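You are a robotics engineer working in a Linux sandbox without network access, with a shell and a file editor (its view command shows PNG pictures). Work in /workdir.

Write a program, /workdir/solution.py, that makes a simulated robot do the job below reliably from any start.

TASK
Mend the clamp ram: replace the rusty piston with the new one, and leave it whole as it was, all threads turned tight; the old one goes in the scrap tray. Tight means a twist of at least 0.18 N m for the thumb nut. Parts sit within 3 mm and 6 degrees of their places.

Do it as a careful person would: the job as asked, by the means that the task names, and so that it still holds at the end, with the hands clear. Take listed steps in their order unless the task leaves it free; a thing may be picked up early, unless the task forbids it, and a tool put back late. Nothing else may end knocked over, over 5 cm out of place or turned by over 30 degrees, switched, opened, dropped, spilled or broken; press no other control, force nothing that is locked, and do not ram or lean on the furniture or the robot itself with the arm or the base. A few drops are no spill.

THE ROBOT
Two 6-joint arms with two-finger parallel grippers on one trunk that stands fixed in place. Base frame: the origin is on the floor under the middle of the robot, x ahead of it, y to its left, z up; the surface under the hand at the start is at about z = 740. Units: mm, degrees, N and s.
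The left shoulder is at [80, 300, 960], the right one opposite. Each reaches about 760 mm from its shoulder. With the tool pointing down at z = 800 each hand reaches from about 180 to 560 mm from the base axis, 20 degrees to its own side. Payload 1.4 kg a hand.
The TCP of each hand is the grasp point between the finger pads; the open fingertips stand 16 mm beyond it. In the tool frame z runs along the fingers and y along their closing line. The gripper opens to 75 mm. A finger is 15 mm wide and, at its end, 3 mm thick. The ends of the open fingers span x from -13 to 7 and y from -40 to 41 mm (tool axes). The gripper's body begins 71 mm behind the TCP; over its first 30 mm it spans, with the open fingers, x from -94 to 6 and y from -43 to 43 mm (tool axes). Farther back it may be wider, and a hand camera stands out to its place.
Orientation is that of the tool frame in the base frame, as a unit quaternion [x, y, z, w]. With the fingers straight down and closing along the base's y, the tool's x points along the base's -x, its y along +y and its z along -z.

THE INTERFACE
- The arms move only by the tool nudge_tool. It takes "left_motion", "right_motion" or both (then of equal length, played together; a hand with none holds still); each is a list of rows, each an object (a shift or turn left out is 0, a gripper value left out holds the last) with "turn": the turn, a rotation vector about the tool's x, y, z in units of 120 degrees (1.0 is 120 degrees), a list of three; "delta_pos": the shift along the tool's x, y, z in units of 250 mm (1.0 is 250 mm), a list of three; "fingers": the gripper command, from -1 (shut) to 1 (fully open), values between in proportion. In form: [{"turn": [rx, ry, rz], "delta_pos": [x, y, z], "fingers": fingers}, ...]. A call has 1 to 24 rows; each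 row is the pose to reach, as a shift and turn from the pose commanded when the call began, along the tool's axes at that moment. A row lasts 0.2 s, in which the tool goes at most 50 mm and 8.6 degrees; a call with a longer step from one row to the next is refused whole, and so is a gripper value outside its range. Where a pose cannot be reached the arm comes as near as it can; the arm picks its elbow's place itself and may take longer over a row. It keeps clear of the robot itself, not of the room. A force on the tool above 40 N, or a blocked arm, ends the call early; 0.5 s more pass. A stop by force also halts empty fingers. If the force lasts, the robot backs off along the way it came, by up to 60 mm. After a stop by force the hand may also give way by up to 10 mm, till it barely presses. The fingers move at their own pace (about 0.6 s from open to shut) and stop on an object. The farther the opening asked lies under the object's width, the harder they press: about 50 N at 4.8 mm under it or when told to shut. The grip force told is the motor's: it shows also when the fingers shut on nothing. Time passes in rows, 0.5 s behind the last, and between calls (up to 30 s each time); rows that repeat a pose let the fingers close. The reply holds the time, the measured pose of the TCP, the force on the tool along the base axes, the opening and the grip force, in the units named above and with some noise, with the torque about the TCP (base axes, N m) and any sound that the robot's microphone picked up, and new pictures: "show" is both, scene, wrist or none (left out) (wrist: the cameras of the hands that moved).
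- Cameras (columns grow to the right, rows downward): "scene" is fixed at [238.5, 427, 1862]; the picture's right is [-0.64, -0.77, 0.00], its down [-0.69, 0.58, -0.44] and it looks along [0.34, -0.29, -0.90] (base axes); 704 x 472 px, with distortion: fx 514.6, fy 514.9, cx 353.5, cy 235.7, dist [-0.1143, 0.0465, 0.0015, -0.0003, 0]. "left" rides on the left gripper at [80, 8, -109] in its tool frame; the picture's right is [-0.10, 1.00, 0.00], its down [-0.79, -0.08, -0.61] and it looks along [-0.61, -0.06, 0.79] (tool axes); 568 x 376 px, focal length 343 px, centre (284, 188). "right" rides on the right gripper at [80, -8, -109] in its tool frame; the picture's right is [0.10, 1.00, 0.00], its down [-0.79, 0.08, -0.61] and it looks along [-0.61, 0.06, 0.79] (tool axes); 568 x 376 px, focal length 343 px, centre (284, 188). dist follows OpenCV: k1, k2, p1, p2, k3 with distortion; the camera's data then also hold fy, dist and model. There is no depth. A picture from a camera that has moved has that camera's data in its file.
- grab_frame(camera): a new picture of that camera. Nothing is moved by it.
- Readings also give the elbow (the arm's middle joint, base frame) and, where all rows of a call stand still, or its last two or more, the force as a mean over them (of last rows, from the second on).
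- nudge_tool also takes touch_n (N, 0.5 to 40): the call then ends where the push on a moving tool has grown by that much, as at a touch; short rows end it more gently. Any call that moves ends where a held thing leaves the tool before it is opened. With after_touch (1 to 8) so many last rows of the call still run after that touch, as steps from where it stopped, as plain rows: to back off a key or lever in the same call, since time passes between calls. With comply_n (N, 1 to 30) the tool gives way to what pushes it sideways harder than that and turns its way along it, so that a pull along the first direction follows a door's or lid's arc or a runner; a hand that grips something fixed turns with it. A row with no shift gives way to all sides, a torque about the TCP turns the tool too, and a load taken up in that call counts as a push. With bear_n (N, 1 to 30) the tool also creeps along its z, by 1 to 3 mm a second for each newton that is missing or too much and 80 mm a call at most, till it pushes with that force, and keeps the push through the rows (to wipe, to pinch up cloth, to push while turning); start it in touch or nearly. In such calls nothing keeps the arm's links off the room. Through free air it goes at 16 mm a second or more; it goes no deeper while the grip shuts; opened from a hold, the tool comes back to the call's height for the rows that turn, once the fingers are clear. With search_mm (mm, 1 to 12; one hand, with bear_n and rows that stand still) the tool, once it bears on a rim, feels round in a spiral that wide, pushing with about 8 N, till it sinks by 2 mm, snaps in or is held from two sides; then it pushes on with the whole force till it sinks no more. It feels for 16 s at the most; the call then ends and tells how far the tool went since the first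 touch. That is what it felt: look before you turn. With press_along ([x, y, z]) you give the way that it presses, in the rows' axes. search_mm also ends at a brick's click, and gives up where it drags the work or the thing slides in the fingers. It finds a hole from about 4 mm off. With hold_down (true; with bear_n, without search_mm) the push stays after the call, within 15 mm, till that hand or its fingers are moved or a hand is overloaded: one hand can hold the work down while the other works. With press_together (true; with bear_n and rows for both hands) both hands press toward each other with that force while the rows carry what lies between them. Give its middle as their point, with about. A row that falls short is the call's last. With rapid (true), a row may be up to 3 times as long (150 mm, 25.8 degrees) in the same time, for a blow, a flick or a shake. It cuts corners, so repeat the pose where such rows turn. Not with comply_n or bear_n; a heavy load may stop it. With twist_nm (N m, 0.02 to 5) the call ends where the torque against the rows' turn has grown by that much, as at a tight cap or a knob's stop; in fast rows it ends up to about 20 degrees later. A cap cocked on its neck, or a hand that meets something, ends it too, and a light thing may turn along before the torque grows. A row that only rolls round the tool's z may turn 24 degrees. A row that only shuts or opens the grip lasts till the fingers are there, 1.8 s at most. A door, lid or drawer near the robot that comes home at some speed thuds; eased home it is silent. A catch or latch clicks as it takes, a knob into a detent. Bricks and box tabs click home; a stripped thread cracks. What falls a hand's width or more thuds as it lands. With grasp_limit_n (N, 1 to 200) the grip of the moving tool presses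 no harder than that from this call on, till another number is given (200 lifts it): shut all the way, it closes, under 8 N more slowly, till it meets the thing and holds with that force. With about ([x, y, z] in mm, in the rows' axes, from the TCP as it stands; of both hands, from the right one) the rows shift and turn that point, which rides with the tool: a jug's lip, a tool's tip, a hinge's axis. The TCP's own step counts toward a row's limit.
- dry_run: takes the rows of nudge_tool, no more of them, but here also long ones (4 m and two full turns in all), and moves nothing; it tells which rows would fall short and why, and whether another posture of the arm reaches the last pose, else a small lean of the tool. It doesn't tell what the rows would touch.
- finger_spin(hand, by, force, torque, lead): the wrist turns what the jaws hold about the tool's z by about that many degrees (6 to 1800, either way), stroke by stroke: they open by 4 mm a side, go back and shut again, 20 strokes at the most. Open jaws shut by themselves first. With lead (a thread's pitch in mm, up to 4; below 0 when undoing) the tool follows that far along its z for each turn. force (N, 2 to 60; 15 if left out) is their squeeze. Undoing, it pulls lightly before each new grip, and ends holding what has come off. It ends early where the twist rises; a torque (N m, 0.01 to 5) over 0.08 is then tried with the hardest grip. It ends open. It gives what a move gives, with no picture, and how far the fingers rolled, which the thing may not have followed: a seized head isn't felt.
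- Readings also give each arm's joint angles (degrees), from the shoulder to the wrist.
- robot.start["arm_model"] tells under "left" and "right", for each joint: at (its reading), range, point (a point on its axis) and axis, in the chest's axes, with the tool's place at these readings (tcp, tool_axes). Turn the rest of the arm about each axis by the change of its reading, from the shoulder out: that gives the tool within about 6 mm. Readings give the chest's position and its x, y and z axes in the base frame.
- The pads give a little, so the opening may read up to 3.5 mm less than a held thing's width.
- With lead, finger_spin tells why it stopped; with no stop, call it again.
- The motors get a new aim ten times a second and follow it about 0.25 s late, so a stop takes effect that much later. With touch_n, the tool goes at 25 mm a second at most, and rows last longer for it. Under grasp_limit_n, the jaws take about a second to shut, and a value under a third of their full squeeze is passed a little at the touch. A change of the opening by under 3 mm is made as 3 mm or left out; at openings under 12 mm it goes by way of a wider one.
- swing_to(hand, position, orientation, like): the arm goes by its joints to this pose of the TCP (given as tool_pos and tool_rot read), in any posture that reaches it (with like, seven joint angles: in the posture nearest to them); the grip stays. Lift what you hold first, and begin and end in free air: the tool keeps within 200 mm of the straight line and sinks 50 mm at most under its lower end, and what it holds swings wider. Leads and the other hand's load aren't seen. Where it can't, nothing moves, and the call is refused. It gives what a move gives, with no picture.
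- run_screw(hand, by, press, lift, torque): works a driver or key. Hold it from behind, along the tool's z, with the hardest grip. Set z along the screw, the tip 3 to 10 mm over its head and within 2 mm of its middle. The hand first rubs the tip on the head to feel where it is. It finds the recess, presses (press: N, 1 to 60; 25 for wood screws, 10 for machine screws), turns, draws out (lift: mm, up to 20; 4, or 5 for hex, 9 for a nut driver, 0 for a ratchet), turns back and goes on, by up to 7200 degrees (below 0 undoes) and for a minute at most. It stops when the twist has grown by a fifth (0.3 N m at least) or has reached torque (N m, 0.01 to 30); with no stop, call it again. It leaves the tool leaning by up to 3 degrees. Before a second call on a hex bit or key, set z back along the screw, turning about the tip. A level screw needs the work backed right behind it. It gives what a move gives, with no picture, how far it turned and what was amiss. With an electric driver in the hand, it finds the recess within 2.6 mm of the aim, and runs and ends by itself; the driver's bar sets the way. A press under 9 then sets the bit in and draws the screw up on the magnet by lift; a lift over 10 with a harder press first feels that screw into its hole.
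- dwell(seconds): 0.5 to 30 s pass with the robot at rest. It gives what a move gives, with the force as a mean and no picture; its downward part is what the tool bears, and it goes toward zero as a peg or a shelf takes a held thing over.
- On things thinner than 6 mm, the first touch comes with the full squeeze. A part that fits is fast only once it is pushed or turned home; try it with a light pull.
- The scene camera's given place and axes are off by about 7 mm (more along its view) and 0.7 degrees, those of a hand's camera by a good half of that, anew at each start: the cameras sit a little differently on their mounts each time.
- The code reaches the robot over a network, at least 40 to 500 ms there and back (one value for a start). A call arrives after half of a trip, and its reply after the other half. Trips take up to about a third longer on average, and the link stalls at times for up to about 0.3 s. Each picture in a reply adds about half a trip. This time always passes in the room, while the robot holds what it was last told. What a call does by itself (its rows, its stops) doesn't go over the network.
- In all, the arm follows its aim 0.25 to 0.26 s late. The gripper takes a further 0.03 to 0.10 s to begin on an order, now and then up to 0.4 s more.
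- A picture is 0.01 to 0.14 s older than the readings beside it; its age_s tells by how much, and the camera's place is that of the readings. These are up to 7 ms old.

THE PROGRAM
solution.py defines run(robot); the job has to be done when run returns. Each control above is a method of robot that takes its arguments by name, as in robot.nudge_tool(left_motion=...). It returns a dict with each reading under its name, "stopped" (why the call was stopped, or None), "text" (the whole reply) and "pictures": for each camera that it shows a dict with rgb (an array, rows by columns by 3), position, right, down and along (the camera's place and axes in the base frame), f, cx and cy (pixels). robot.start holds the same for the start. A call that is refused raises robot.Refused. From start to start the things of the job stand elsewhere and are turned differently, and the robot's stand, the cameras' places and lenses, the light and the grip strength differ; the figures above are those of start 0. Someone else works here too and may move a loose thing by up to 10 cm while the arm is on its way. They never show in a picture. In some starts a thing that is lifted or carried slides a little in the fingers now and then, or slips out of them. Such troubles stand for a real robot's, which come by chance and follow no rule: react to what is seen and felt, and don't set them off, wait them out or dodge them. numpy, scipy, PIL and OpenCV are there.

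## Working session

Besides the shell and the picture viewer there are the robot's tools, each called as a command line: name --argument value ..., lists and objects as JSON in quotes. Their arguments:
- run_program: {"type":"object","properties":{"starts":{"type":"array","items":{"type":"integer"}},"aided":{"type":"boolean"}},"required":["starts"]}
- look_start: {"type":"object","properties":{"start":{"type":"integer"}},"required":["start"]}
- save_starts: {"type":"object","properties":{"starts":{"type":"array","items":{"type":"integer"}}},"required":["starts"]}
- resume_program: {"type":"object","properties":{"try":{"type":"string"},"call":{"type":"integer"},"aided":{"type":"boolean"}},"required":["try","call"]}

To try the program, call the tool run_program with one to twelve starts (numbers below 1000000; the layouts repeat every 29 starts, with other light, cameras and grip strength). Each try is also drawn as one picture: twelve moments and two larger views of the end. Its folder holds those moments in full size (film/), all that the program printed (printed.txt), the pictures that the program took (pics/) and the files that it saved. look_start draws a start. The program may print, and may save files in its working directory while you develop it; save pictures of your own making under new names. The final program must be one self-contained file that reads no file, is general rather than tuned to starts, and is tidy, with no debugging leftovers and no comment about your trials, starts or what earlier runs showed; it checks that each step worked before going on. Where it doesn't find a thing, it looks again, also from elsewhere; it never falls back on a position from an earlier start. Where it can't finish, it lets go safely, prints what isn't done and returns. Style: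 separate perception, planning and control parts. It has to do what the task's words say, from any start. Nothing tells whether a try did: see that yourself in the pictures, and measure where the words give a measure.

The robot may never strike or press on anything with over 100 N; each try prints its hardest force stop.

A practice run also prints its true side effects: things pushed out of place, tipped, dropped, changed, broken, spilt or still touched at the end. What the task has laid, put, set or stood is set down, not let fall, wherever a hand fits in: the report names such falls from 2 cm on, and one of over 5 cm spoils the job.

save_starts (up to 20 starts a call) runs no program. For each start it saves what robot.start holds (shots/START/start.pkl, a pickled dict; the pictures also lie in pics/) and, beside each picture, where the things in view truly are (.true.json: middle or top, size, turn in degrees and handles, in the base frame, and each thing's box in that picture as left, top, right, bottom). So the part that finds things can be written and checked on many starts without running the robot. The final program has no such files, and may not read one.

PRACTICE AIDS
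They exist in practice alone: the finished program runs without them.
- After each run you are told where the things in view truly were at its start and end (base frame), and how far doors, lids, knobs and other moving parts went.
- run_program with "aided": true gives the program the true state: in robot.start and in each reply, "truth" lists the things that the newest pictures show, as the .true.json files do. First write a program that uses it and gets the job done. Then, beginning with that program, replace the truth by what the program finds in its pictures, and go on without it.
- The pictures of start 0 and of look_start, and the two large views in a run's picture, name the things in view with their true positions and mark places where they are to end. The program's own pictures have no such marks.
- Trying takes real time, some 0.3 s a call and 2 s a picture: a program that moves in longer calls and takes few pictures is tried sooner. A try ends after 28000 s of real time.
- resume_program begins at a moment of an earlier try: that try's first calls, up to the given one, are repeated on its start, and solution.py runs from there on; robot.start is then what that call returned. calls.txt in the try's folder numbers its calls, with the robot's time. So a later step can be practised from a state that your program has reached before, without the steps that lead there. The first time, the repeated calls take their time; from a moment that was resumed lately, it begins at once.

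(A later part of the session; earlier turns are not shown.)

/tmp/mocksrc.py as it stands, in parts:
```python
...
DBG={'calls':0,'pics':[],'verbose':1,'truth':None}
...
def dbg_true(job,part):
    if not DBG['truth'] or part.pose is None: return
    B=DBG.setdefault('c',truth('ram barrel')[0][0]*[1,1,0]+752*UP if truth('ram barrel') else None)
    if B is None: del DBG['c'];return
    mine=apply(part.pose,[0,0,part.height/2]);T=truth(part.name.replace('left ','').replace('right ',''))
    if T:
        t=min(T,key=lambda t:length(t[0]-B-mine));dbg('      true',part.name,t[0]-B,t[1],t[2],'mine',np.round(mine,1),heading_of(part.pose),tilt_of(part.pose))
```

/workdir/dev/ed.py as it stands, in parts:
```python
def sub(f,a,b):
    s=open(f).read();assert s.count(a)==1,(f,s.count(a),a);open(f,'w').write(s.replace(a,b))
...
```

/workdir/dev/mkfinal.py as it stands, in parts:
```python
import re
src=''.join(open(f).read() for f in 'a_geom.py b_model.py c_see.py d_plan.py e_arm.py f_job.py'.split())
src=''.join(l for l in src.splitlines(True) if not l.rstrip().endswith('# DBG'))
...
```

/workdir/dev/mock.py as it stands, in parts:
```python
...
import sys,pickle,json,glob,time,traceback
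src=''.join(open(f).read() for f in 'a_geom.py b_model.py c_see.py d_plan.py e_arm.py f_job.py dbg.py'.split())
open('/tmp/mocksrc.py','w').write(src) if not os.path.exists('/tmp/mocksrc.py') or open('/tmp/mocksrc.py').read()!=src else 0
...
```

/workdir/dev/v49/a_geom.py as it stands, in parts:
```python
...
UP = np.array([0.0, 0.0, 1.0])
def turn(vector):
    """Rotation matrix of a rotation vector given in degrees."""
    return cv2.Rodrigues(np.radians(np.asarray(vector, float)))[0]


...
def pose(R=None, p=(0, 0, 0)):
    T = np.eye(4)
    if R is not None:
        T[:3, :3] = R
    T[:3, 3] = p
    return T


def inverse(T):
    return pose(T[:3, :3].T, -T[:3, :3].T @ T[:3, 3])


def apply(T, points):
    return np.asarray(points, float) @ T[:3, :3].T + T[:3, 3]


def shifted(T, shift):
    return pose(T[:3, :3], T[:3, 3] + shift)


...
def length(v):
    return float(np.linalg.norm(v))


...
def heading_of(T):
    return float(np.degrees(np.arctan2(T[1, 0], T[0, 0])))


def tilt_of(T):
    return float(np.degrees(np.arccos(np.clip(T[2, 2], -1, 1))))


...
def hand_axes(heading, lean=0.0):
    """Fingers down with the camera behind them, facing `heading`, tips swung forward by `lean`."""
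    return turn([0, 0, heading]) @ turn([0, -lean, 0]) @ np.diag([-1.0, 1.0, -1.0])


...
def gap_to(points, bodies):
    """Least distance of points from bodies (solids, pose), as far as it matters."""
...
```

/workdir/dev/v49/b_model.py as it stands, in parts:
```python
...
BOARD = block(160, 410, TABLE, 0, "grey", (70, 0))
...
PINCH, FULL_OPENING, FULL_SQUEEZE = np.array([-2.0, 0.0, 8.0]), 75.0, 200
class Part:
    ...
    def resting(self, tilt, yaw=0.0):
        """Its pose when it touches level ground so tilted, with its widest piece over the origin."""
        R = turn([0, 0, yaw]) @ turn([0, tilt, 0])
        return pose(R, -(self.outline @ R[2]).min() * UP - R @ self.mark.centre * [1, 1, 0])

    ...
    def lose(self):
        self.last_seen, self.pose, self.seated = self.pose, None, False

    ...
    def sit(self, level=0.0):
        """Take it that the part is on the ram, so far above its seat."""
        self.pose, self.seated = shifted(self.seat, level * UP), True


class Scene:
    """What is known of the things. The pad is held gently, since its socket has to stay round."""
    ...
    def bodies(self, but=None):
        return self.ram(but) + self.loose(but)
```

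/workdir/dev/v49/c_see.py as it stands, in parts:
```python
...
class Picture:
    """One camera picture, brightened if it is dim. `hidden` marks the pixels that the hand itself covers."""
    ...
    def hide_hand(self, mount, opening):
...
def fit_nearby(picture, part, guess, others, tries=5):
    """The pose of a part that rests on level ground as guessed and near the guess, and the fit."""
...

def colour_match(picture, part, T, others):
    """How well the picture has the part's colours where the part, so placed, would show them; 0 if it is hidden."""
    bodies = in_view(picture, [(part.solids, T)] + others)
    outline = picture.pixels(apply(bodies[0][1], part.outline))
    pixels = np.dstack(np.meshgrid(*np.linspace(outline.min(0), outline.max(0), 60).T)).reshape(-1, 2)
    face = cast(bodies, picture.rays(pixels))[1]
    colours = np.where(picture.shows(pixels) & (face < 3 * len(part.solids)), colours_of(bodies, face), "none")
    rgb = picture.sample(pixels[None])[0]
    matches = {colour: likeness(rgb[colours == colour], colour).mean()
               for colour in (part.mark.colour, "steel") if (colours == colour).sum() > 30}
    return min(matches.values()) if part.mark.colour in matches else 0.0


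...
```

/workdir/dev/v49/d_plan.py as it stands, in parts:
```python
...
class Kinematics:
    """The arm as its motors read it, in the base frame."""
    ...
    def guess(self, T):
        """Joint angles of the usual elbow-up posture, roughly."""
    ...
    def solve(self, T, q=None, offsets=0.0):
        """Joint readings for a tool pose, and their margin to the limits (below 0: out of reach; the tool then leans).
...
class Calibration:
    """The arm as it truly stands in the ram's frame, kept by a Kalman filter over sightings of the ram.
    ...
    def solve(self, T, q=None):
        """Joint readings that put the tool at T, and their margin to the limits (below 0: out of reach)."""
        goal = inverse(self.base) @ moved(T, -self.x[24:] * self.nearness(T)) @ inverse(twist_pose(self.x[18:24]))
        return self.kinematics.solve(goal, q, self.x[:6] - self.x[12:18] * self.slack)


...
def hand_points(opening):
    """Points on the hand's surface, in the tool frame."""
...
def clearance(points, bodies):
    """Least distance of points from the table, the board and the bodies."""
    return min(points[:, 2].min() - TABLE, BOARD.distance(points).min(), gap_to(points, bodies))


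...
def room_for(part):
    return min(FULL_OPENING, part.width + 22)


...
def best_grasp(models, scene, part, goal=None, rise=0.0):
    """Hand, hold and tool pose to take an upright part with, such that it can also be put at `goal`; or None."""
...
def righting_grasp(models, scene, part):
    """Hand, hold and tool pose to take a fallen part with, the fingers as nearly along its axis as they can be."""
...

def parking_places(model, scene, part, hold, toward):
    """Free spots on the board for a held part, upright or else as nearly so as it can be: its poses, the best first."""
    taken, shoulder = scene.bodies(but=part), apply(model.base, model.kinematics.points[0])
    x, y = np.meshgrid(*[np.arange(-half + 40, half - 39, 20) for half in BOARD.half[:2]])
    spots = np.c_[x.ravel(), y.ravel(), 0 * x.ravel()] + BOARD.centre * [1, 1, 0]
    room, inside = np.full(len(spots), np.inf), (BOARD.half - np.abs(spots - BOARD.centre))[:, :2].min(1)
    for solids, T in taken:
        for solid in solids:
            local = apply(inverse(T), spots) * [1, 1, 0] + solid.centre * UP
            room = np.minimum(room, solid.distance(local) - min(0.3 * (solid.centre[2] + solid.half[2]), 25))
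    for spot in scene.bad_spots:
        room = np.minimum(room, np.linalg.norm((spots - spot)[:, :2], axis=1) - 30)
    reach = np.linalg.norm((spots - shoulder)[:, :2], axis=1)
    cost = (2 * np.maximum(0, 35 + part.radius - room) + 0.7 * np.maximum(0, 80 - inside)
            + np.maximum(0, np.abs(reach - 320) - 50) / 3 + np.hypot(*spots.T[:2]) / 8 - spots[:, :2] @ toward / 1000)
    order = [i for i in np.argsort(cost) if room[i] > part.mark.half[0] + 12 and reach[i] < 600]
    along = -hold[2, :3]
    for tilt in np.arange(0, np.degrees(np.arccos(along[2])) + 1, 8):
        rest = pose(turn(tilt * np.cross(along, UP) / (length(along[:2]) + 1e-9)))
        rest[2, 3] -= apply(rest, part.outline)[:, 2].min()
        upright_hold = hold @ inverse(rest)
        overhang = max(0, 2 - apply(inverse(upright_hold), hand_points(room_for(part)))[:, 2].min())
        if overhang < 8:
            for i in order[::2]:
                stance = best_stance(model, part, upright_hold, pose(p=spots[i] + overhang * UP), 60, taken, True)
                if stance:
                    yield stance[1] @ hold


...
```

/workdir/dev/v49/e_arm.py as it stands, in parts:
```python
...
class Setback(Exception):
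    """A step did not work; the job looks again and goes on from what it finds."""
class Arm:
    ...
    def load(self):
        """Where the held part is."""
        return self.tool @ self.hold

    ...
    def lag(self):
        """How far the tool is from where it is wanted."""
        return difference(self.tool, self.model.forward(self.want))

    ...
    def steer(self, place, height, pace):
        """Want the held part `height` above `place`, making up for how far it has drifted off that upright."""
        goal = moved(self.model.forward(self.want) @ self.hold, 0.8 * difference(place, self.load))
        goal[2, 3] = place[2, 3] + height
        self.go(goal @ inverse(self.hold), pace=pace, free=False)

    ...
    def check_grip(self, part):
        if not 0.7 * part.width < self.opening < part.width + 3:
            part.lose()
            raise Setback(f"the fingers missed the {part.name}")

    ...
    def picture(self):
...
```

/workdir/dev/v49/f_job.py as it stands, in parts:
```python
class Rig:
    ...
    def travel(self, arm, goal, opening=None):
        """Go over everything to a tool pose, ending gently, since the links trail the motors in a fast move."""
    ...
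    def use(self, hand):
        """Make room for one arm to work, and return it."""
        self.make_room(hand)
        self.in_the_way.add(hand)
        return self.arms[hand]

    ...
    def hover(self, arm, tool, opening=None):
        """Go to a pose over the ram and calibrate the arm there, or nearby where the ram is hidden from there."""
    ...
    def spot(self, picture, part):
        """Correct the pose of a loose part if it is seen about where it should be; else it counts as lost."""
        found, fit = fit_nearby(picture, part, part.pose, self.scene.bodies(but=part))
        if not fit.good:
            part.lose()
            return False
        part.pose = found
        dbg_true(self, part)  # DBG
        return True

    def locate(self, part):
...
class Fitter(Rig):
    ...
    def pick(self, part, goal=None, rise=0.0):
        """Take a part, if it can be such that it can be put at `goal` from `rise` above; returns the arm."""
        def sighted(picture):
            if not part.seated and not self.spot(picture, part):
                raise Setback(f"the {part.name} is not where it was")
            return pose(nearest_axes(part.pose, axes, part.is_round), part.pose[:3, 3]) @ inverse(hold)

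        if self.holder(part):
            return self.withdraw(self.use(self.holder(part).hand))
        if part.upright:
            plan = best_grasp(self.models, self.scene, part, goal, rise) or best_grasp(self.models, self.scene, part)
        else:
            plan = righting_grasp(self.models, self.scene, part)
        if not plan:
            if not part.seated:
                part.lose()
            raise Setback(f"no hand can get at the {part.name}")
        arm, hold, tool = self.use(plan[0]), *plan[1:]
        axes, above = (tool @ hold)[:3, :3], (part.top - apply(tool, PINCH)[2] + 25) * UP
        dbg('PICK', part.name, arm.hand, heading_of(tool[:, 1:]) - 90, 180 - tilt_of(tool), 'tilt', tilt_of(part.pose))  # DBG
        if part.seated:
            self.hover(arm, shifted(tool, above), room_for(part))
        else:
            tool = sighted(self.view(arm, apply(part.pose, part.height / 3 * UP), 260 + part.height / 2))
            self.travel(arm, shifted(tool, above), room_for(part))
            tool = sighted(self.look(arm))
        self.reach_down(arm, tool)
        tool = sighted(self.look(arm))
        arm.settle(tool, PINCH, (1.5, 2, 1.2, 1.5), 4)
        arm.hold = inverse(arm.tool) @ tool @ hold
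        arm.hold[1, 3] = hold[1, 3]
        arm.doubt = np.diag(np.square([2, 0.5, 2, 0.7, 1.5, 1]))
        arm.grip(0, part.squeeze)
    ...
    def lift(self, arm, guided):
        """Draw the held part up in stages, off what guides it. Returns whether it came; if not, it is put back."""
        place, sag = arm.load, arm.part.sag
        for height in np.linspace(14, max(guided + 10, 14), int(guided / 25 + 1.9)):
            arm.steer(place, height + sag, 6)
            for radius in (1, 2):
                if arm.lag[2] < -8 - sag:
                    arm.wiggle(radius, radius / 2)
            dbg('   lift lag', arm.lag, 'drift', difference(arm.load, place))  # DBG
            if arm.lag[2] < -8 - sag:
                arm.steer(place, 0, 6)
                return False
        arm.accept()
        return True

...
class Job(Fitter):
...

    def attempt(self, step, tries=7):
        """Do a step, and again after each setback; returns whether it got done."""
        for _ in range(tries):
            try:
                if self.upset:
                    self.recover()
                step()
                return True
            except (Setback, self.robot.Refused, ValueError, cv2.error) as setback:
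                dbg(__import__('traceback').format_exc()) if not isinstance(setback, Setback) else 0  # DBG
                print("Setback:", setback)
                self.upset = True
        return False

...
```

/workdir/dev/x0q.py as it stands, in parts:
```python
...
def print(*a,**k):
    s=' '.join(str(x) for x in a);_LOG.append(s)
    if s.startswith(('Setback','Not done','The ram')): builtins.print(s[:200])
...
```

```bash
cd /workdir; sed -n '/left thumb nut slipped/,/PICK left thumb nut left 74/p' runs/049_start230/log.txt | grep -av "fit left\|sag\|fit ram" | cut -c1-150 | head -90; echo; grep -a -B22 -A3 "no hand can get" runs/044_start209/log.txt | grep -av "fit left\|sag\|fit ram" | cut -c1-150
```

```text
Setback: the left thumb nut slipped out of the fingers
[327] 692.6 l restart 0   p [ 54.3 112.8 170.8] F [ 0.1  0.6 -0.4] Tz 0.03 w 0.0 46.1  
[328] 694.0 l nudge 2  14.0 p [ 54.5 113.2 170.2] F [ 4.9 -0.3  0.2] Tz -0.01 w 14.0 0.0  
[329] 697.1 l nudge 12   p [-44.1 132.2 204.5] F [3.1 0.  1. ] Tz 0.05 w 14.0 0.1  
   sight left [-0.24  0.32 -0.68 -0.11 -0.2  -0.13] 
cand 0.76 [ 89. 101.   0.]
   option 0.0 [ 92.58 100.78  -0.71] -0.0 0.81 61 0.8
   option 51.0 [ 97.49 108.12   5.21] -126.22 0.78 64 0.81
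   option 51.0 [ 98.57 107.57   4.84] -132.88 0.73 59 0.81
   option 90.0 [80.35 99.15 13.3 ] 12.48 0.76 65 0.83
   option 90.0 [ 80.74 104.33  12.91] -16.79 0.7 62 0.81
   option 180.0 [96.06 99.69 18.67] 180.0 0.88 68 0.81
[331] 706.6 l nudge 12   p [ 22.2 154.3 185.3] F [-2.8  0.3 -0.6] Tz 0.03 w 14.0 0.0  
   sight left [-0.24 -0.67  1.23  0.25 -0.01  0.07] 
cand 0.56 [ 89. 104.   0.]
   option 0.0 [ 94.27 101.95  -0.98] -0.02 0.93 56 0.87
PICK left thumb nut left -15.02 0.0 tilt 0.0
[333] 711.1 l nudge 12   p [ 21.3 116.7 162.7] F [-1.9  0.8 -0. ] Tz -0.05 w 14.0 0.1  
   sight left [-2.2   0.83 -0.68 -0.15 -0.93  0.76] 
[335] 718.8 l nudge 16  47.4 p [ 93.9 101.9  50.5] F [-2.   1.1  0.7] Tz -0.0 w 47.1 0.1  
   sight left [ 0.82 -2.49 -4.83  0.33  0.18 -0.27] 
   sight left [ 0.82 -2.51 -4.79  0.34  0.23 -0.27] AGAIN
      settle [-0.67 -0.89  0.01 -0.19 -0.17  0.18]
[339] 723.6 l nudge 7   p [94.7 99.6 15.5] F [-2.5  2.4  2.5] Tz -0.04 w 47.1 0.1  
      settle [-0.75 -0.78 -2.57 -0.1   0.14  0.21]
[341] 725.2 l nudge 1   p [94.7 99.6 15.5] F [ 1.  -0.2  3.8] Tz -0.01 w 46.9 0.0  
      settle [-0.3  -0.41 -2.63 -0.04  0.19  0.25]
[342] 726.1 l nudge 1   p [94.6 99.7 15.2] F [ 3.6 -1.1  4.3] Tz -0.02 w 46.9 0.0  
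      settle [-0.31 -0.19 -2.62  0.01  0.19  0.22]
[343] 727.1 l nudge 1   p [94.4 99.  15. ] F [3.1 0.1 4.6] Tz -0.05 w 46.9 0.1  
      settle [-0.17 -0.04 -2.44  0.07  0.18  0.21]
[344] 728.0 l nudge 1   p [94.4 99.2 14.9] F [ 3.6 -0.3  5.9] Tz -0.03 w 46.9 0.1  
      settle [-0.18 -0.04 -2.35  0.07  0.18  0.21]
[345] 729.2 l nudge 2  0 p [94.9 99.1 15. ] F [4.1 0.2 6.6] Tz -0.06 w 24.1 58.9  
[346] 731.1 l nudge 5   p [ 91.2 100.1  16.8] F [ 0.8  0.6 -1.8] Tz -0.05 w 24.1 58.5  
[347] 734.2 l nudge 12   p [92.  99.6 17.2] F [ 5.  -1.6 -1.9] Tz -0.03 w 24.1 59.2  
[348] 737.3 l nudge 12   p [90.6 98.7 18. ] F [ 0.6 -0.7 -1.1] Tz -0.02 w 24.1 58.9  
   lift lag [ -3.72   0.65 -10.99  -0.11   0.84   0.6 ] drift [-4.88 -0.97  3.   -0.12  0.8   0.1 ]
[349] 739.0 l nudge 5   p [93.1 97.8 15.2] F [-4.  -0.2  4. ] Tz -0.01 w 24.1 59.7  
Setback: the left thumb nut does not come off
[350] 739.9 l restart 0   p [92.6 96.7 15.7] F [ 0.9 -0.2  3.3] Tz -0.03 w 24.1 58.8  
[351] 741.2 l nudge 2  38.1 p [92.4 95.8 15.8] F [-4.   0.8  3.2] Tz -0.04 w 38.0 0.0  
Setback: no hand can get at the left thumb nut
[352] 745.7 l restart 0   p [92.4 95.4 15.5] F [-1.7  0.6  3.9] Tz -0.02 w 38.0 0.0  
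[353] 749.8 l nudge 17   p [  0.4 119.1 193.7] F [ 4.  -0.9  1.2] Tz -0.04 w 38.1 0.0  
   sight left [ 0.04  0.6  -0.23 -0.38 -0.37  0.04] 
cand 0.84 [ 89. 101.   0.]
   option 0.0 [91.1  99.13 -1.45] -0.01 0.85 80 0.82
   option 51.0 [91.81 90.06  4.83] 98.88 0.73 68 0.82
   option 51.0 [ 96.54 106.39   5.2 ] -131.9 0.75 70 0.83
   option 90.0 [ 78.93 101.57  12.46] -11.0 0.6 66 0.83
   option 90.0 [ 98.59 106.08  13.72] -143.2 0.6 65 0.87
   option 180.0 [93.17 98.56 19.09] -180.0 0.87 79 0.82
[355] 760.1 l nudge 12   p [ 19.  153.8 185.7] F [-2.  -1.4 -0.1] Tz 0.05 w 38.1 0.1  
   sight left [ 0.22 -0.61  0.99  0.26  0.03 -0.06] 
cand 0.96 [ 89. 101.   0.]
   option 0.0 [ 91.56 100.2   -1.29] 0.01 0.87 81 0.89
   option 51.0 [88.28 91.88  5.72] 74.85 0.74 70 0.91
   option 51.0 [ 99.19 105.17   5.44] -152.8 0.76 72 0.9
   option 90.0 [ 82.06 108.56  13.36] -41.36 0.63 73 0.92
   option 90.0 [ 82.17 108.56  13.2 ] -41.64 0.63 71 0.92
   option 180.0 [93.23 98.92 19.39] 179.99 0.91 86 0.9
PICK left thumb nut left 74.99 38.0 tilt 180.0

   LEVEL ram head 0.16
DONE fit the ram head 670.0 641.5
CHECKPOINT 5 call 299
Setback: no hand can get at the left thumb nut
[300] 676.4 r restart 0   p [  -0.4 -226.3  204.1] F [-0.7  0.   0.2] Tz -0.04 w 33.3 0.0  
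[301] 677.4 l restart 0   p [  3.9  -1.6 157.3] F [-3.2  0.5 -1.2] Tz 0.0 w 71.8 0.1  
```

```bash
cd /workdir/dev; cat > /tmp/fl.py <<'E'
import os
os.environ['OMP_NUM_THREADS']=os.environ['OPENBLAS_NUM_THREADS']='1'
exec(''.join(open(f).read() for f in 'a_geom.py b_model.py c_see.py'.split()))
def dbg_fit(*a): pass
def dbg(*a): pass
import sys,pickle,glob,json
S=Scene()
for run in sys.argv[1:]:
    P=pickle.load(open(run+'/pics.pkl','rb'))
    files=sorted(f for f in glob.glob(run+'/pics/*.png') if not f.split('/')[-1].startswith('000') and 'scene' not in f)
    for p,f in zip(P,files[len(files)-len(P):]):
        fits=[x for x in p['fits'] if x[0]!='ram']
        if not fits or len(fits)>10 or p['opening']<35 and p['opening']>20: continue
        name=fits[-1][0]
        if not('nut' in name or 'pad' in name): continue
        part=S.pad if 'pad' in name else S.nuts[0]
        T=max(fits,key=lambda x:x[3]*x[2]**2)[1][0][1]
        W=p['camera']@T
        if length(W[:2,3])<80 or W[2,3]>30 or 20<tilt_of(W)<160: continue
        d=json.load(open(f[:-3]+'json'));d['rgb']=cv2.imread(f)[...,::-1];pic=Picture(d);pic.hide_hand(p['mount'],p['opening']);pic.camera=p['camera']
        c=apply(W,part.mark.centre);out=[]
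        for tilt in (0,180):
            g=part.resting(tilt);g=shifted(g,c-apply(g,part.mark.centre))
            F,fit=fit_nearby(pic,part,g,[]);out.append((fit.share,fit.found,fit.merit,apply(F,part.mark.centre)[2]))
        print(run[-12:],p['n'],name[-3:],'dist',round(length(T[:3,3])),'up %.2f %d m%.0f z%.1f'%out[0],' inv %.2f %d m%.0f z%.1f'%out[1],' ratio %.2f'%(out[1][2]/(out[0][2]+1e-9)),flush=True)
E
python3 /tmp/fl.py ../runs/049_start230 | tail -32; (python3 /tmp/fl.py ../runs/048_* > /tmp/f1.txt & python3 /tmp/fl.py ../runs/049_start22* ../runs/049_start23[12] > /tmp/f2.txt; wait); cat /tmp/f1.txt /tmp/f2.txt | python3 -c "
import sys,numpy as np
R=[l.split() for l in sys.stdin]
for k in('nut','pad'):
  for lo,hi in((0,160),(160,220),(220,500)):
    r=np.array([float(x[-1]) for x in R if x[2]==k and lo<=int(x[4])<hi])
    if len(r): print(k,lo,hi,len(r),np.percentile(r,[0,50,90,98,100]).round(2))
"
```

```text
049_start230 57 pad dist 184 up 0.95 92 m83 z19.8  inv 0.42 55 m10 z19.4  ratio 0.12
049_start230 103 nut dist 180 up 0.96 92 m85 z10.0  inv 0.81 76 m50 z9.9  ratio 0.59
049_start230 149 nut dist 178 up 0.97 94 m88 z10.8  inv 0.85 77 m56 z11.1  ratio 0.63
049_start230 317 nut dist 307 up 0.91 87 m73 z13.7  inv 0.83 69 m47 z13.4  ratio 0.65
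049_start230 319 nut dist 176 up 0.95 94 m85 z10.8  inv 0.80 77 m49 z10.9  ratio 0.58
049_start230 321 nut dist 147 up 0.99 98 m97 z11.8  inv 0.86 80 m59 z11.7  ratio 0.61
049_start230 332 nut dist 332 up 0.93 56 m49 z10.6  inv 0.96 62 m57 z10.6  ratio 1.16
049_start230 334 nut dist 308 up 0.80 61 m39 z9.8  inv 0.84 58 m41 z9.9  ratio 1.06
049_start230 338 nut dist 177 up 0.79 77 m48 z5.2  inv 0.89 103 m82 z5.3  ratio 1.70
049_start230 340 nut dist 150 up 0.81 80 m53 z2.8  inv 0.87 93 m71 z2.6  ratio 1.34
049_start230 358 nut dist 297 up 0.86 80 m59 z8.6  inv 0.83 74 m52 z8.6  ratio 0.87
049_start230 361 nut dist 162 up 0.89 59 m47 z7.1  inv 0.98 83 m80 z7.6  ratio 1.70
049_start230 364 nut dist 128 up 0.66 47 m21 z7.7  inv 0.85 69 m49 z7.9  ratio 2.40
049_start230 405 nut dist 306 up 0.83 80 m55 z14.7  inv 0.80 66 m42 z14.8  ratio 0.76
049_start230 407 nut dist 178 up 0.94 92 m81 z9.8  inv 0.77 75 m44 z9.9  ratio 0.55
049_start230 409 nut dist 148 up 0.97 97 m91 z10.8  inv 0.83 78 m53 z10.6  ratio 0.59
049_start230 425 nut dist 180 up 0.95 92 m82 z10.5  inv 0.77 75 m45 z10.6  ratio 0.55
049_start230 428 nut dist 306 up 0.90 87 m71 z13.7  inv 0.83 69 m47 z13.5  ratio 0.67
049_start230 430 nut dist 176 up 0.96 92 m85 z9.7  inv 0.77 71 m42 z9.7  ratio 0.49
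049_start230 432 nut dist 147 up 0.98 98 m95 z11.2  inv 0.85 82 m59 z11.2  ratio 0.62
049_start230 482 nut dist 309 up 0.91 86 m72 z10.4  inv 0.83 70 m48 z10.3  ratio 0.67
049_start230 484 nut dist 173 up 0.97 91 m86 z9.7  inv 0.81 74 m48 z9.7  ratio 0.56
049_start230 486 nut dist 148 up 0.99 99 m98 z10.2  inv 0.88 86 m66 z10.2  ratio 0.68
049_start230 629 pad dist 311 up 0.93 66 m57 z18.8  inv 0.40 50 m8 z18.6  ratio 0.14
049_start230 631 pad dist 179 up 0.95 89 m80 z19.6  inv 0.48 71 m17 z20.1  ratio 0.21
049_start230 633 pad dist 151 up 0.96 96 m88 z19.5  inv 0.51 76 m19 z20.3  ratio 0.22
nut 0 160 33 [0.48 0.63 0.69 0.72 0.75]
nut 160 220 106 [0.   0.58 0.65 0.67 0.77]
nut 220 500 42 [0.47 0.55 0.69 0.75 0.77]
pad 0 160 14 [0.1  0.16 0.24 0.25 0.25]
pad 160 220 58 [0.08 0.13 0.22 0.25 0.26]
pad 220 500 24 [0.11 0.17 0.27 0.35 0.39]
```

```bash
cd /workdir/dev; cat > /tmp/e.py <<'E'
from ed import *
sub('c_see.py',"def colour_match(",'''def fit_overturned(picture, part, guess, others):
    """The pose of a part that stands the other way up than guessed, or None. Only a close look tells."""
    pivot = pose(p=apply(guess, part.mark.centre))
    if 180 not in part.tilts or abs(guess[2, 2]) < 0.95 or length((picture.camera - pivot)[:3, 3]) > 220:
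        return None
    found, fit = fit_nearby(picture, part, pivot @ pose(turn([180, 0, 0])) @ inverse(pivot) @ guess, others)
    return found if fit.good and fit.merit > 1.15 * fit_nearby(picture, part, guess, others)[1].merit else None


def colour_match(''')
sub('f_job.py',"""        found, fit = fit_nearby(picture, part, part.pose, self.scene.bodies(but=part))
        if not fit.good:
            part.lose()
            return False
        part.pose = found
        dbg_true(self, part)  # DBG
        return True
""","""        others = self.scene.bodies(but=part)
        part.pose, fit = fit_nearby(picture, part, part.pose, others)
        overturned = fit_overturned(picture, part, part.pose, others)
        if overturned is not None:
            part.pose = overturned
            raise Setback(f"the {part.name} stands the other way up")
        dbg_true(self, part)  # DBG
        if not fit.good:
            part.lose()
        return fit.good
""")
sub('f_job.py',"""        if part.upright:
            plan = best_grasp(self.models""","""        part.pose = shifted(part.pose, max(-clearance(apply(part.pose, part.outline), []), 0) * UP)
        if part.upright:
            plan = best_grasp(self.models""")
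sub('f_job.py',"""        place, sag = arm.load, arm.part.sag
""","""        place, sag = arm.load, arm.part.sag
        stuck = -8 - sag if guided else -np.inf
""")
sub('f_job.py',"""                if arm.lag[2] < -8 - sag:
                    arm.wiggle""","""                if arm.lag[2] < stuck:
                    arm.wiggle""")
sub('f_job.py',"""            if arm.lag[2] < -8 - sag:
                arm.steer(place, 0, 6)""","""            if arm.lag[2] < stuck:
                arm.steer(place, 0, 6)""")
sub('f_job.py',"def attempt(self, step, tries=7)","def attempt(self, step, tries=10)")
E
PYTHONPATH=. python3 /tmp/e.py; grep -n "def spot" -A16 f_job.py
```

```text
199:    def spot(self, picture, part):
200-        """Correct the pose of a loose part if it is seen about where it should be; else it counts as lost."""
201-        others = self.scene.bodies(but=part)
202-        part.pose, fit = fit_nearby(picture, part, part.pose, others)
203-        overturned = fit_overturned(picture, part, part.pose, others)
204-        if overturned is not None:
205-            part.pose = overturned
206-            raise Setback(f"the {part.name} stands the other way up")
207-        dbg_true(self, part)  # DBG
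208-        if not fit.good:
209-            part.lose()
210-        return fit.good
211-
212-    def locate(self, part):
213-        """Look for a part whose place is not known: on the ram, where it was last, then all over the board."""
214-        if part.pose is not None:
215-            return
```

```bash
cd /workdir/dev; cat > /tmp/e.py <<'E'
from ed import *
sub('f_job.py',"""        part.pose, fit = fit_nearby(picture, part, part.pose, others)
        overturned = fit_overturned(picture, part, part.pose, others)
        if overturned is not None:
            part.pose = overturned
            raise Setback(f"the {part.name} stands the other way up")
        dbg_true(self, part)  # DBG
        if not fit.good:
            part.lose()
        return fit.good
""","""        found, fit = fit_nearby(picture, part, part.pose, others)
        overturned = fit_overturned(picture, part, found, others)
        if overturned is not None:
            part.pose = overturned
            raise Setback(f"the {part.name} stands the other way up")
        if not fit.good:
            part.lose()
            return False
        part.pose = found
        dbg_true(self, part)  # DBG
        return True
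""")
E
PYTHONPATH=. python3 /tmp/e.py; python3 mkfinal.py; cat x15.py; grep -a "CHECKPOINT" ../runs/049_start230/log.txt | tail -8; sed -n 324,328p ../runs/049_start230/calls.txt | cut -c1-150;  N=8 timeout 500 sh mk_m.sh "20 2 3 0 nut" "6 6 3 0 nut" "9 11 3 0 nut" "1 12 3 0 pad"
```

```text
1990 lines; long: []
used once: ['BORDER_REPLICATE', 'INTER_AREA', 'INTER_LINEAR', 'INTER_NEAREST', 'MORPH_ELLIPSE']
def exp(robot):
    job=dbg_restore(robot,'044_start161','10');arm=job.use('left');P=builtins.print
    job.travel(arm,shifted(arm.tool,[-40,60,60]))
    for yaw,roll in ((73,-110),(90,-110),(105,-110),(73,-90),(73,-60),(90,0),(105,60),(105,90),(105,114),(73,114)):
        base=np.array([15,40,42,70,yaw,roll.__float__()]);out=[]
        arm.play(arm.spaced(np.linspace(arm.want,base,12),30),free=False)
        for pitch in (80,83,86.5):
            q=base.copy();q[3]=pitch
            arm.play(list(np.linspace(arm.want,q,4)[1:])+[q],free=False);out.append('%.1f (%.2f)'%(arm.q[3],length(arm.torque)))
        P(yaw,roll,'z %.0f'%arm.tool[2,3],out)
    robot.grab_frame(camera='scene')
CHECKPOINT 7 call 198
CHECKPOINT 6 call 246
CHECKPOINT 5 call 313
CHECKPOINT 4 call 480
CHECKPOINT 3 call 547
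CHECKPOINT 2 call 627
CHECKPOINT 1 call 653
CHECKPOINT 0 call 659
324 687.5 s grab_frame
325 690.8 s nudge_tool
326 691.7 s swing_to
327 692.6 s swing_to
328 694.0 s nudge_tool
   1 Setback: the left thumb nut slipped out of the fingers
   1 @@ slip right thumb nut 156 -> [  10.04 -102.43    5.6 ] 51
   1 Setback: the right thumb nut slipped out of the fingers
   9 Setback: no hand can get at the right thumb nut
RESULT ['20', '2', '3', '0', 'nut'] [435.  60.] FAIL sim 863 cpu 128 {'HIT left barrel': 289, 'HIT left left thumb nut': 289}
   1 @@ slip right thumb nut 159 -> [  99.07 -104.82   17.72] 180
   1 Setback: the right thumb nut slipped out of the fingers
   1 @@ slip left thumb nut 130 -> [94.92 21.3   0.  ] 0
   1 Setback: the left thumb nut slipped out of the fingers
   9 Setback: no hand can get at the left thumb nut
RESULT ['6', '6', '3', '0', 'nut'] [485. 110.] FAIL sim 871 cpu 180 {}
   1 Setback: the rubber pad slipped out of the fingers
RESULT ['1', '12', '3', '0', 'pad'] [335. 110.] OK sim 1038 cpu 109 {}
   1 @@ slip left thumb nut 14 -> [ -9.66 230.25   0.  ] 0
   1 Setback: the left thumb nut slipped out of the fingers
   1 @@ slip right thumb nut 146 -> [ 93.66 -77.53  17.72] 180
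   1 Setback: the right thumb nut slipped out of the fingers
   1 Setback: the right thumb nut is not where it was
   1 @@ slip right thumb nut 147 -> [71.55 66.1  12.77] 90
   1 Setback: the right thumb nut slipped out of the fingers
RESULT ['9', '11', '3', '0', 'nut'] [485. 160.] OK sim 1412 cpu 249 {'HIT right right thumb nut': 407, 'HIT left new piston': 466, 'HIT left left thumb nut': 470, 'HIT left ram head': 470, 'HIT left board': 500}
```

```bash
cd /workdir/dev; cat > /tmp/cov2.py <<'E'
import os,sys
os.environ['OMP_NUM_THREADS']=os.environ['OPENBLAS_NUM_THREADS']='1'
exec(''.join(open(f).read() for f in 'a_geom.py b_model.py c_see.py d_plan.py'.split()))
import pickle,time
st=pickle.load(open('../shots/0/start.pkl','rb'))
LAY=[(385,110)]*4+[(435,110)]*5+[(485,110)]*3+[(435,10)]*2+[(435,60)]*4+[(435,160)]*3+[(385,160),(385,10)]+[(335,110)]*3+[(485,160)]*3
def case(i,kind='nut'):
    rng=np.random.default_rng(i)
    c=np.r_[LAY[rng.integers(29)],752.]
    models={h:Calibration(Kinematics(st,h),pose(p=-c)) for h in('left','right')}
    S=Scene();S.tray.pose=pose(turn([0,0,90]),(50,-300,0));S.old.pose,S.old.seated=None,False;S.new.sit()
    for p in S.nuts+[S.pad]: p.pose,p.seated=None,False
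    p=S.nuts[0] if kind=='nut' else S.pad;side=rng.choice([-1,1]);tilt=rng.choice(p.tilts)
    while True:
        xy=np.array([0,side*rng.uniform(45,200)])+rng.normal(0,50,2);g=shifted(p.resting(tilt,rng.uniform(0,360)),np.r_[xy,0]);o=apply(g,p.outline)
        under=(np.abs(xy)<[40,60]).all()
        if gap_to(o+0.01*UP,S.bodies(but=p))>0 and (np.abs(o[:,:2]-BOARD.centre[:2])<BOARD.half[:2]).all(): break
    p.pose=g
    return c,models,S,p,xy,tilt
if __name__=='__main__':
    bad=[];n=0;t0=time.time()
    for i in range(int(sys.argv[1]),int(sys.argv[2])):
        c,models,S,p,xy,tilt=case(i,sys.argv[3]);n+=1
        r=best_grasp(models,S,p) if p.upright else righting_grasp(models,S,p)
        if not r: bad.append(i);print(i,c[:2],xy.round(),tilt,round(heading_of(p.pose)),'gap %.0f'%gap_to(apply(p.pose,p.outline),S.bodies(but=p)),flush=True)
    print(len(bad),'of',n,round(time.time()-t0),'s')
E
python3 /tmp/cov2.py 0 250 nut > /tmp/c1.txt & python3 /tmp/cov2.py 250 500 nut > /tmp/c2.txt; wait; cat /tmp/c1.txt /tmp/c2.txt
```

```text
0 [335. 110.] [ 47. 104.] 90 -23 gap 6
20 [335. 110.] [ -45. -110.] 51 162 gap 11
23 [385. 110.] [ 30. 118.] 51 169 gap 17
26 [335. 110.] [78. 11.] 90 -163 gap 1
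33 [335. 110.] [  19. -105.] 51 7 gap 5
37 [435. 110.] [ 33. 103.] 90 162 gap 2
39 [485. 160.] [95. 38.] 0 -120 gap 14
54 [485. 110.] [ 87. -83.] 51 164 gap 21
70 [435. 160.] [  76. -103.] 51 18 gap 24
74 [435. 110.] [-11. 107.] 51 -171 gap 6
98 [485. 110.] [ 30. 108.] 90 142 gap 6
130 [385. 160.] [   7. -104.] 51 0 gap 3
136 [485. 160.] [ 79. -21.] 90 -178 gap 5
140 [435. 160.] [124.  71.] 90 -159 gap 52
151 [385. 160.] [83.  4.] 180 -104 gap 2
169 [485. 160.] [  53. -103.] 90 74 gap 7
171 [335. 110.] [ -23. -112.] 90 -144 gap 11
180 [435. 110.] [44. 96.] 90 -170 gap 1
202 [435. 110.] [ -20. -229.] 51 158 gap 2
203 [485. 110.] [82. 12.] 180 130 gap 1
207 [385. 110.] [ -41. -230.] 51 173 gap 3
210 [435. 110.] [67. 95.] 90 -156 gap 16
227 [485. 110.] [  75. -158.] 51 125 gap 60
235 [435. 160.] [ 83. -48.] 180 -54 gap 3
237 [385.  10.] [ 93. -26.] 0 -156 gap 12
25 of 250 373 s
273 [435. 110.] [   0. -231.] 51 -67 gap 1
279 [435.  60.] [ -25. -102.] 90 115 gap 4
287 [485. 160.] [74. 67.] 90 -20 gap 2
289 [435. 160.] [-38. 104.] 51 172 gap 3
293 [385. 110.] [68. 77.] 90 -32 gap 3
343 [385. 110.] [94. 39.] 90 96 gap 13
353 [435. 110.] [ 13. 113.] 51 22 gap 11
370 [485. 110.] [105.   9.] 90 3 gap 25
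375 [435. 110.] [105.  50.] 90 -17 gap 23
389 [435. 110.] [   3. -103.] 90 -125 gap 1
404 [485. 160.] [  68. -123.] 90 45 gap 32
414 [485. 160.] [ -55. -255.] 51 111 gap 7
416 [435. 160.] [ -13. -107.] 90 127 gap 7
418 [435.  60.] [ -37. -228.] 51 53 gap 4
421 [435. 110.] [  40. -111.] 51 33 gap 9
436 [335. 110.] [ -17. -103.] 90 -49 gap 1
466 [435.  60.] [ -27. -115.] 90 175 gap 14
470 [335. 110.] [  33. -223.] 51 41 gap 8
489 [485. 160.] [ 86. 123.] 90 -164 gap 48
19 of 250 243 s
```

```bash
cd /workdir/dev; cat > /tmp/cov3.py <<'E'
import sys
src=open('/tmp/cov2.py').read().split("if __name__")[0]
exec(src)
bad=[int(l.split()[0]) for f in('/tmp/c1.txt','/tmp/c2.txt') for l in open(f) if '[' in l]
def blind(models,S,p,opening):
    bodies=S.bodies(but=p);centre=apply(p.pose,p.outline);centre=(centre.min(0)+centre.max(0))/2;best=None;o=apply(p.pose,p.outline)
    for lean in (0,12,24,36,48):
        for heading in range(0,360,10):
            R=hand_axes(heading,lean);w=np.ptp(o@R[:,1]);tool=pose(R,centre-R@PINCH)
            pts=apply(tool,hand_points(round(w+opening)))
            up=max(0,2-pts[:,2].min())
            if up>6: continue
            tool=shifted(tool,up*UP);pts=pts+up*UP
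            if min(clearance(pts+h*UP,bodies) for h in(0,20,45))<1.5: continue
            for h,m in models.items():
                if m.solve(tool)[1]>1 and m.solve(shifted(tool,40*UP))[1]>1: return h,heading,lean
    return None
mode=sys.argv[1];ok=0;left=[]
if mode=='a': room_for=lambda part: part.width+11
for i in bad:
    c,models,S,p,xy,tilt=case(i)
    if mode=='a': r=best_grasp(models,S,p) if p.upright else righting_grasp(models,S,p)
    else: r=blind(models,S,p,int(mode))
    ok+=bool(r)
    if not r: left.append(i)
print(mode,ok,len(bad),left)
E
(python3 /tmp/cov3.py a & (python3 /tmp/cov3.py 12;python3 /tmp/cov3.py 18); wait)
```

```text
12 37 44 [26, 136, 151, 169, 203, 235, 287]
18 35 44 [26, 136, 151, 169, 203, 235, 237, 287, 343]
a 11 44 [0, 26, 33, 37, 54, 70, 74, 98, 130, 136, 140, 151, 169, 180, 202, 203, 207, 210, 227, 235, 287, 289, 293, 370, 375, 389, 404, 414, 418, 436, 466, 470, 489]
```

```bash
cd /workdir/dev; cat > /tmp/e.py <<'E'
from ed import *
sub('d_plan.py',"def parking_places(",'''def makeshift_grasp(models, scene, part):
    """Hand, hold, tool pose and opening to pinch a small part anyhow, just to get it out of a tight spot; or None."""
    bodies, outline, options = scene.bodies(but=part), apply(part.pose, part.outline), []
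    for lean, heading in itertools.product((0, 12, 24, 36, 48), range(0, 360, 10)):
        axes = hand_axes(heading, lean)
        low, high = (outline @ axes).min(0), (outline @ axes).max(0)
        tool, opening = pose(axes, axes @ ((low + high) / 2 - PINCH)), round(high[1] - low[1] + 14)
        points = apply(tool, hand_points(opening))
        rise = max(0, 2 - clearance(points, []))
        gap = min(gap_to(points + (rise + height) * UP, bodies) for height in (0, 20, 45))
        if rise < 6 and gap > 1.5:
            options.append((opening + lean / 8 + 24 / min(gap, 8), shifted(tool, rise * UP), opening))
    for _, tool, opening in sorted(options, key=lambda option: option[0]):
        for hand, model in models.items():
            if all(model.solve(shifted(tool, height * UP))[1] > 1 for height in (0, 40)):
                return hand, inverse(tool) @ part.pose, tool, opening
    return None


def plan_grasp(models, scene, part, goal, rise):
    """Hand, hold, tool pose and opening to take a part with, at best such that it can be put at `goal`; or None."""
    if part.upright:
        plan = best_grasp(models, scene, part, goal, rise) or best_grasp(models, scene, part)
    else:
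        plan = righting_grasp(models, scene, part)
    if plan:
        return (*plan, room_for(part))
    return None if part.seated or max(part.height, part.radius) > 30 else makeshift_grasp(models, scene, part)


def parking_places(''')
sub('f_job.py',"""        if part.upright:
            plan = best_grasp(self.models, self.scene, part, goal, rise) or best_grasp(self.models, self.scene, part)
        else:
            plan = righting_grasp(self.models, self.scene, part)
        if not plan:""","""        plan = plan_grasp(self.models, self.scene, part, goal, rise)
        if not plan:""")
sub('f_job.py',"arm, hold, tool = self.use(plan[0]), *plan[1:]","arm, hold, tool, opening = self.use(plan[0]), *plan[1:]")
sub('f_job.py',"self.hover(arm, shifted(tool, above), room_for(part))","self.hover(arm, shifted(tool, above), opening)")
sub('f_job.py',"self.travel(arm, shifted(tool, above), room_for(part))","self.travel(arm, shifted(tool, above), opening)")
sub('f_job.py',"'tilt', tilt_of(part.pose))  # DBG","'tilt', tilt_of(part.pose), 'opening', opening)  # DBG")
sub('e_arm.py',"if not 0.7 * part.width <","if not 0.6 * part.width <")
E
PYTHONPATH=. python3 /tmp/e.py; python3 mkfinal.py; N=12 timeout 570 sh mk_m.sh "20 2 3 0 nut" "6 6 3 0 nut" "9 21 4 0 nut" "1 22 4 0 nut"; grep -a "^PICK.*nut\|^PARK\|Setback\|@@" /tmp/m/20_2_3_0_nut.txt | tail -16
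```

```text
2017 lines; long: []
used once: ['BORDER_REPLICATE', 'INTER_AREA', 'INTER_LINEAR', 'INTER_NEAREST', 'MORPH_ELLIPSE']
   1 Setback: the left thumb nut slipped out of the fingers
   1 @@ slip right thumb nut 156 -> [  10.04 -102.43    5.6 ] 51
   1 Setback: the right thumb nut slipped out of the fingers
   1 @@ slip right thumb nut 4 -> [   4.5  -106.32    5.6 ] 51
   1 Setback: the right thumb nut slipped out of the fingers
RESULT ['20', '2', '3', '0', 'nut'] [435.  60.] OK sim 1226 cpu 147 {'HIT left barrel': 289, 'HIT left left thumb nut': 289, 'HIT right right thumb nut': 363, 'HIT right board': 386}
   1 @@ slip right thumb nut 159 -> [  99.07 -104.82   17.72] 180
   1 Setback: the right thumb nut slipped out of the fingers
   1 @@ slip left thumb nut 130 -> [94.92 21.3   0.  ] 0
   1 Setback: the left thumb nut slipped out of the fingers
   9 Setback: the left thumb nut is not where it was
RESULT ['6', '6', '3', '0', 'nut'] [485. 110.] FAIL sim 890 cpu 202 {}
   1 @@ slip left thumb nut 92 -> [ 35.92 235.64  17.72] 180
   1 Setback: the left thumb nut slipped out of the fingers
   1 @@ slip left thumb nut 10 -> [ -9.82 309.84   0.  ] 0
   1 Setback: the left thumb nut slipped out of the fingers
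RESULT ['9', '21', '4', '0', 'nut'] [485. 160.] OK sim 1170 cpu 148 {'HIT left left thumb nut': 295}
RESULT ['1', '22', '4', '0', 'nut'] [335. 110.] OK sim 1012 cpu 116 {}
@@ slip right thumb nut 156 -> [  10.04 -102.43    5.6 ] 51
Setback: the right thumb nut slipped out of the fingers
PICK right thumb nut right -260.0 24.0 tilt 51.0 opening 40
@@ slip right thumb nut 4 -> [   4.5  -106.32    5.6 ] 51
@@ HIT right right thumb nut -5.2
Setback: the right thumb nut slipped out of the fingers
@@ HIT right right thumb nut -5.2
@@ HIT right right thumb nut -5.2
@@ HIT right right thumb nut -4.6
@@ HIT right right thumb nut -2.1
PICK right thumb nut right 90.0 24.0 tilt 51.0 opening 40
PARK [ -10.   -170.      7.74] 24.0
@@ HIT right board -2.9
PICK right thumb nut right 6.6 38.0 tilt 51.0 opening 47.4
PARK [ -10. -170.    0.] 0.0
PICK right thumb nut right 15.04 0.0 tilt 0.0 opening 47.4
```

```bash
cd /workdir/dev; sed -n '/@@ slip left thumb nut 130/,$p' /tmp/m/6_6_3_0_nut.txt | grep -av "sag\|fit ram\|option [1-9]" | cut -c1-130 | head -60
```

```text
@@ slip left thumb nut 130 -> [94.92 21.3   0.  ] 0
[306] 677.5 l nudge 7   p [ -0.6  43.4 151.9] F [0. 0. 0.] Tz 0.0 w 0 40 the held thing left the tool 
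[307] 677.5 l restart 0   p [ -0.6  43.4 151.9] F [0. 0. 0.] Tz 0.0 w 0 40  
Setback: the left thumb nut slipped out of the fingers
[308] 677.5 l restart 0   p [ -0.6  43.4 151.9] F [0. 0. 0.] Tz 0.0 w 0 40  
[309] 678.8 l nudge 2  14 p [ -0.6  43.4 151.9] F [0. 0. 0.] Tz 0.0 w 14.0 0  
[310] 684.5 l nudge 24   p [-90.1  75.6 251.6] F [0. 0. 0.] Tz 0.0 w 14.0 0  
   sight left [ 0.07 -0.01 -0.15  0.   -0.   -0.06] 
   LEVEL left thumb nut None
[312] 688.7 l nudge 14   p [-174.9  259.6  258.1] F [0. 0. 0.] Tz 0.0 w 14.0 0  
[313] 693.8 r nudge 21   p [-101.2  -62.9  258.9] F [0. 0. 0.] Tz 0.0 w 33.4 0  
   sight right [ 0.3   0.13  0.08 -0.04  0.03 -0.13] 
   LEVEL left thumb nut None
[315] 699.4 r nudge 21   p [-176.4 -483.8  257. ] F [0. 0. 0.] Tz 0.0 w 33.4 0  
[316] 703.7 l nudge 17   p [-100.7  -16.2  232.5] F [0. 0. 0.] Tz 0.0 w 14.0 0  
   sight left [-0.04 -0.03  0.07 -0.02 -0.02  0.02] 
   LEVEL left thumb nut None
[318] 708.5 l nudge 17   p [-94.9  77.6 202.7] F [0. 0. 0.] Tz 0.0 w 14.0 0  
   sight left [-0.17  0.17  0.04 -0.03 -0.01 -0.  ] 
cand 0.19 [  50. -295.    0.]
   option 0.0 [  50.83 -284.13   -0.25] 0.0 0.09 1 0.0
[320] 713.1 l nudge 16   p [-85.8  -6.6 202.7] F [0. 0. 0.] Tz 0.0 w 14.0 0  
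   sight left [-0.05 -0.21 -0.04 -0.02  0.02  0.02] 
[322] 717.5 l nudge 15   p [-98.2 230.5 213.2] F [0. 0. 0.] Tz 0.0 w 14.0 0  
   sight left [ 0.21  0.23  0.09 -0.04  0.05 -0.04] 
cand 0.96 [92. 23.  0.]
   option 0.0 [95.33 20.94 -0.47] -0.0 1.0 93 0.95
[324] 722.1 l nudge 16   p [  6.9 103.3 166.8] F [0. 0. 0.] Tz 0.0 w 14.0 0  
   sight left [-0.12 -0.15 -0.07 -0.03 -0.01 -0.  ] 
cand 0.65 [89. 26.  0.]
   option 0.0 [94.86 21.36  0.16] -0.0 1.0 64 0.96
PICK left thumb nut left -90.0 36.0 tilt 0.0 opening 39
[326] 725.9 l nudge 12   p [-31.7  62.2 187.7] F [0. 0. 0.] Tz 0.0 w 14.0 0  
   sight left [ 0.06  0.02 -0.03  0.03 -0.01  0.03] 
Setback: the left thumb nut is not where it was
[328] 726.4 l restart 0   p [-31.7  62.1 187.7] F [0. 0. 0.] Tz 0.0 w 14.0 0  
[329] 727.9 l nudge 3   p [-32.4  62.3 182.4] F [0. 0. 0.] Tz 0.0 w 14.0 0  
   sight left [-0.04  0.02  0.04  0.01 -0.01  0.  ] 
cand 0.25 [  50. -298.    0.]
   option 0.0 [  50. -298.   -0.] 0.0 0.0 0 0.0
cand 0.14 [  95. -406.    0.]
   option 0.0 [  89.18 -406.91   -0.14] -0.0 0.0 0 0.0
   option 0.0 [  99.61 -430.17  -12.1 ] -0.0 0.0 0 0.0
[331] 732.7 l nudge 17   p [-43.6 -65.2 156.1] F [0. 0. 0.] Tz 0.0 w 14.0 0  
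   sight left [-0.02 -0.07 -0.   -0.   -0.01  0.02] 
[333] 737.5 l nudge 17   p [-98.2 230.7 213.1] F [0. 0. 0.] Tz 0.0 w 14.0 0  
   sight left [-0.3  -0.13 -0.41 -0.02 -0.09  0.03] 
cand 0.96 [92. 23.  0.]
   option 0.0 [95.23 21.07 -0.31] 0.0 1.0 93 0.95
[335] 742.1 l nudge 16   p [  6.8 103.5 166.8] F [0. 0. 0.] Tz 0.0 w 14.0 0  
   sight left [-0.05 -0.11  0.03 -0.    0.02 -0.01] 
cand 0.63 [89. 26.  0.]
   option 0.0 [95.35 21.05 -0.52] -0.0 1.0 64 0.95
PICK left thumb nut left -90.0 36.0 tilt 0.0 opening 39
[337] 745.9 l nudge 12   p [-31.2  61.9 187.5] F [0. 0. 0.] Tz 0.0 w 14.0 0  
   sight left [ 0.05  0.08  0.    0.01 -0.    0.01] 
Setback: the left thumb nut is not where it was
[339] 746.4 l restart 0   p [-31.2  61.9 187.6] F [0. 0. 0.] Tz 0.0 w 14.0 0  
[340] 747.9 l nudge 3   p [-31.9  62.2 182.4] F [0. 0. 0.] Tz 0.0 w 14.0 0  
   sight left [-0.01 -0.04 -0.03  0.01 -0.02  0.01] 
```

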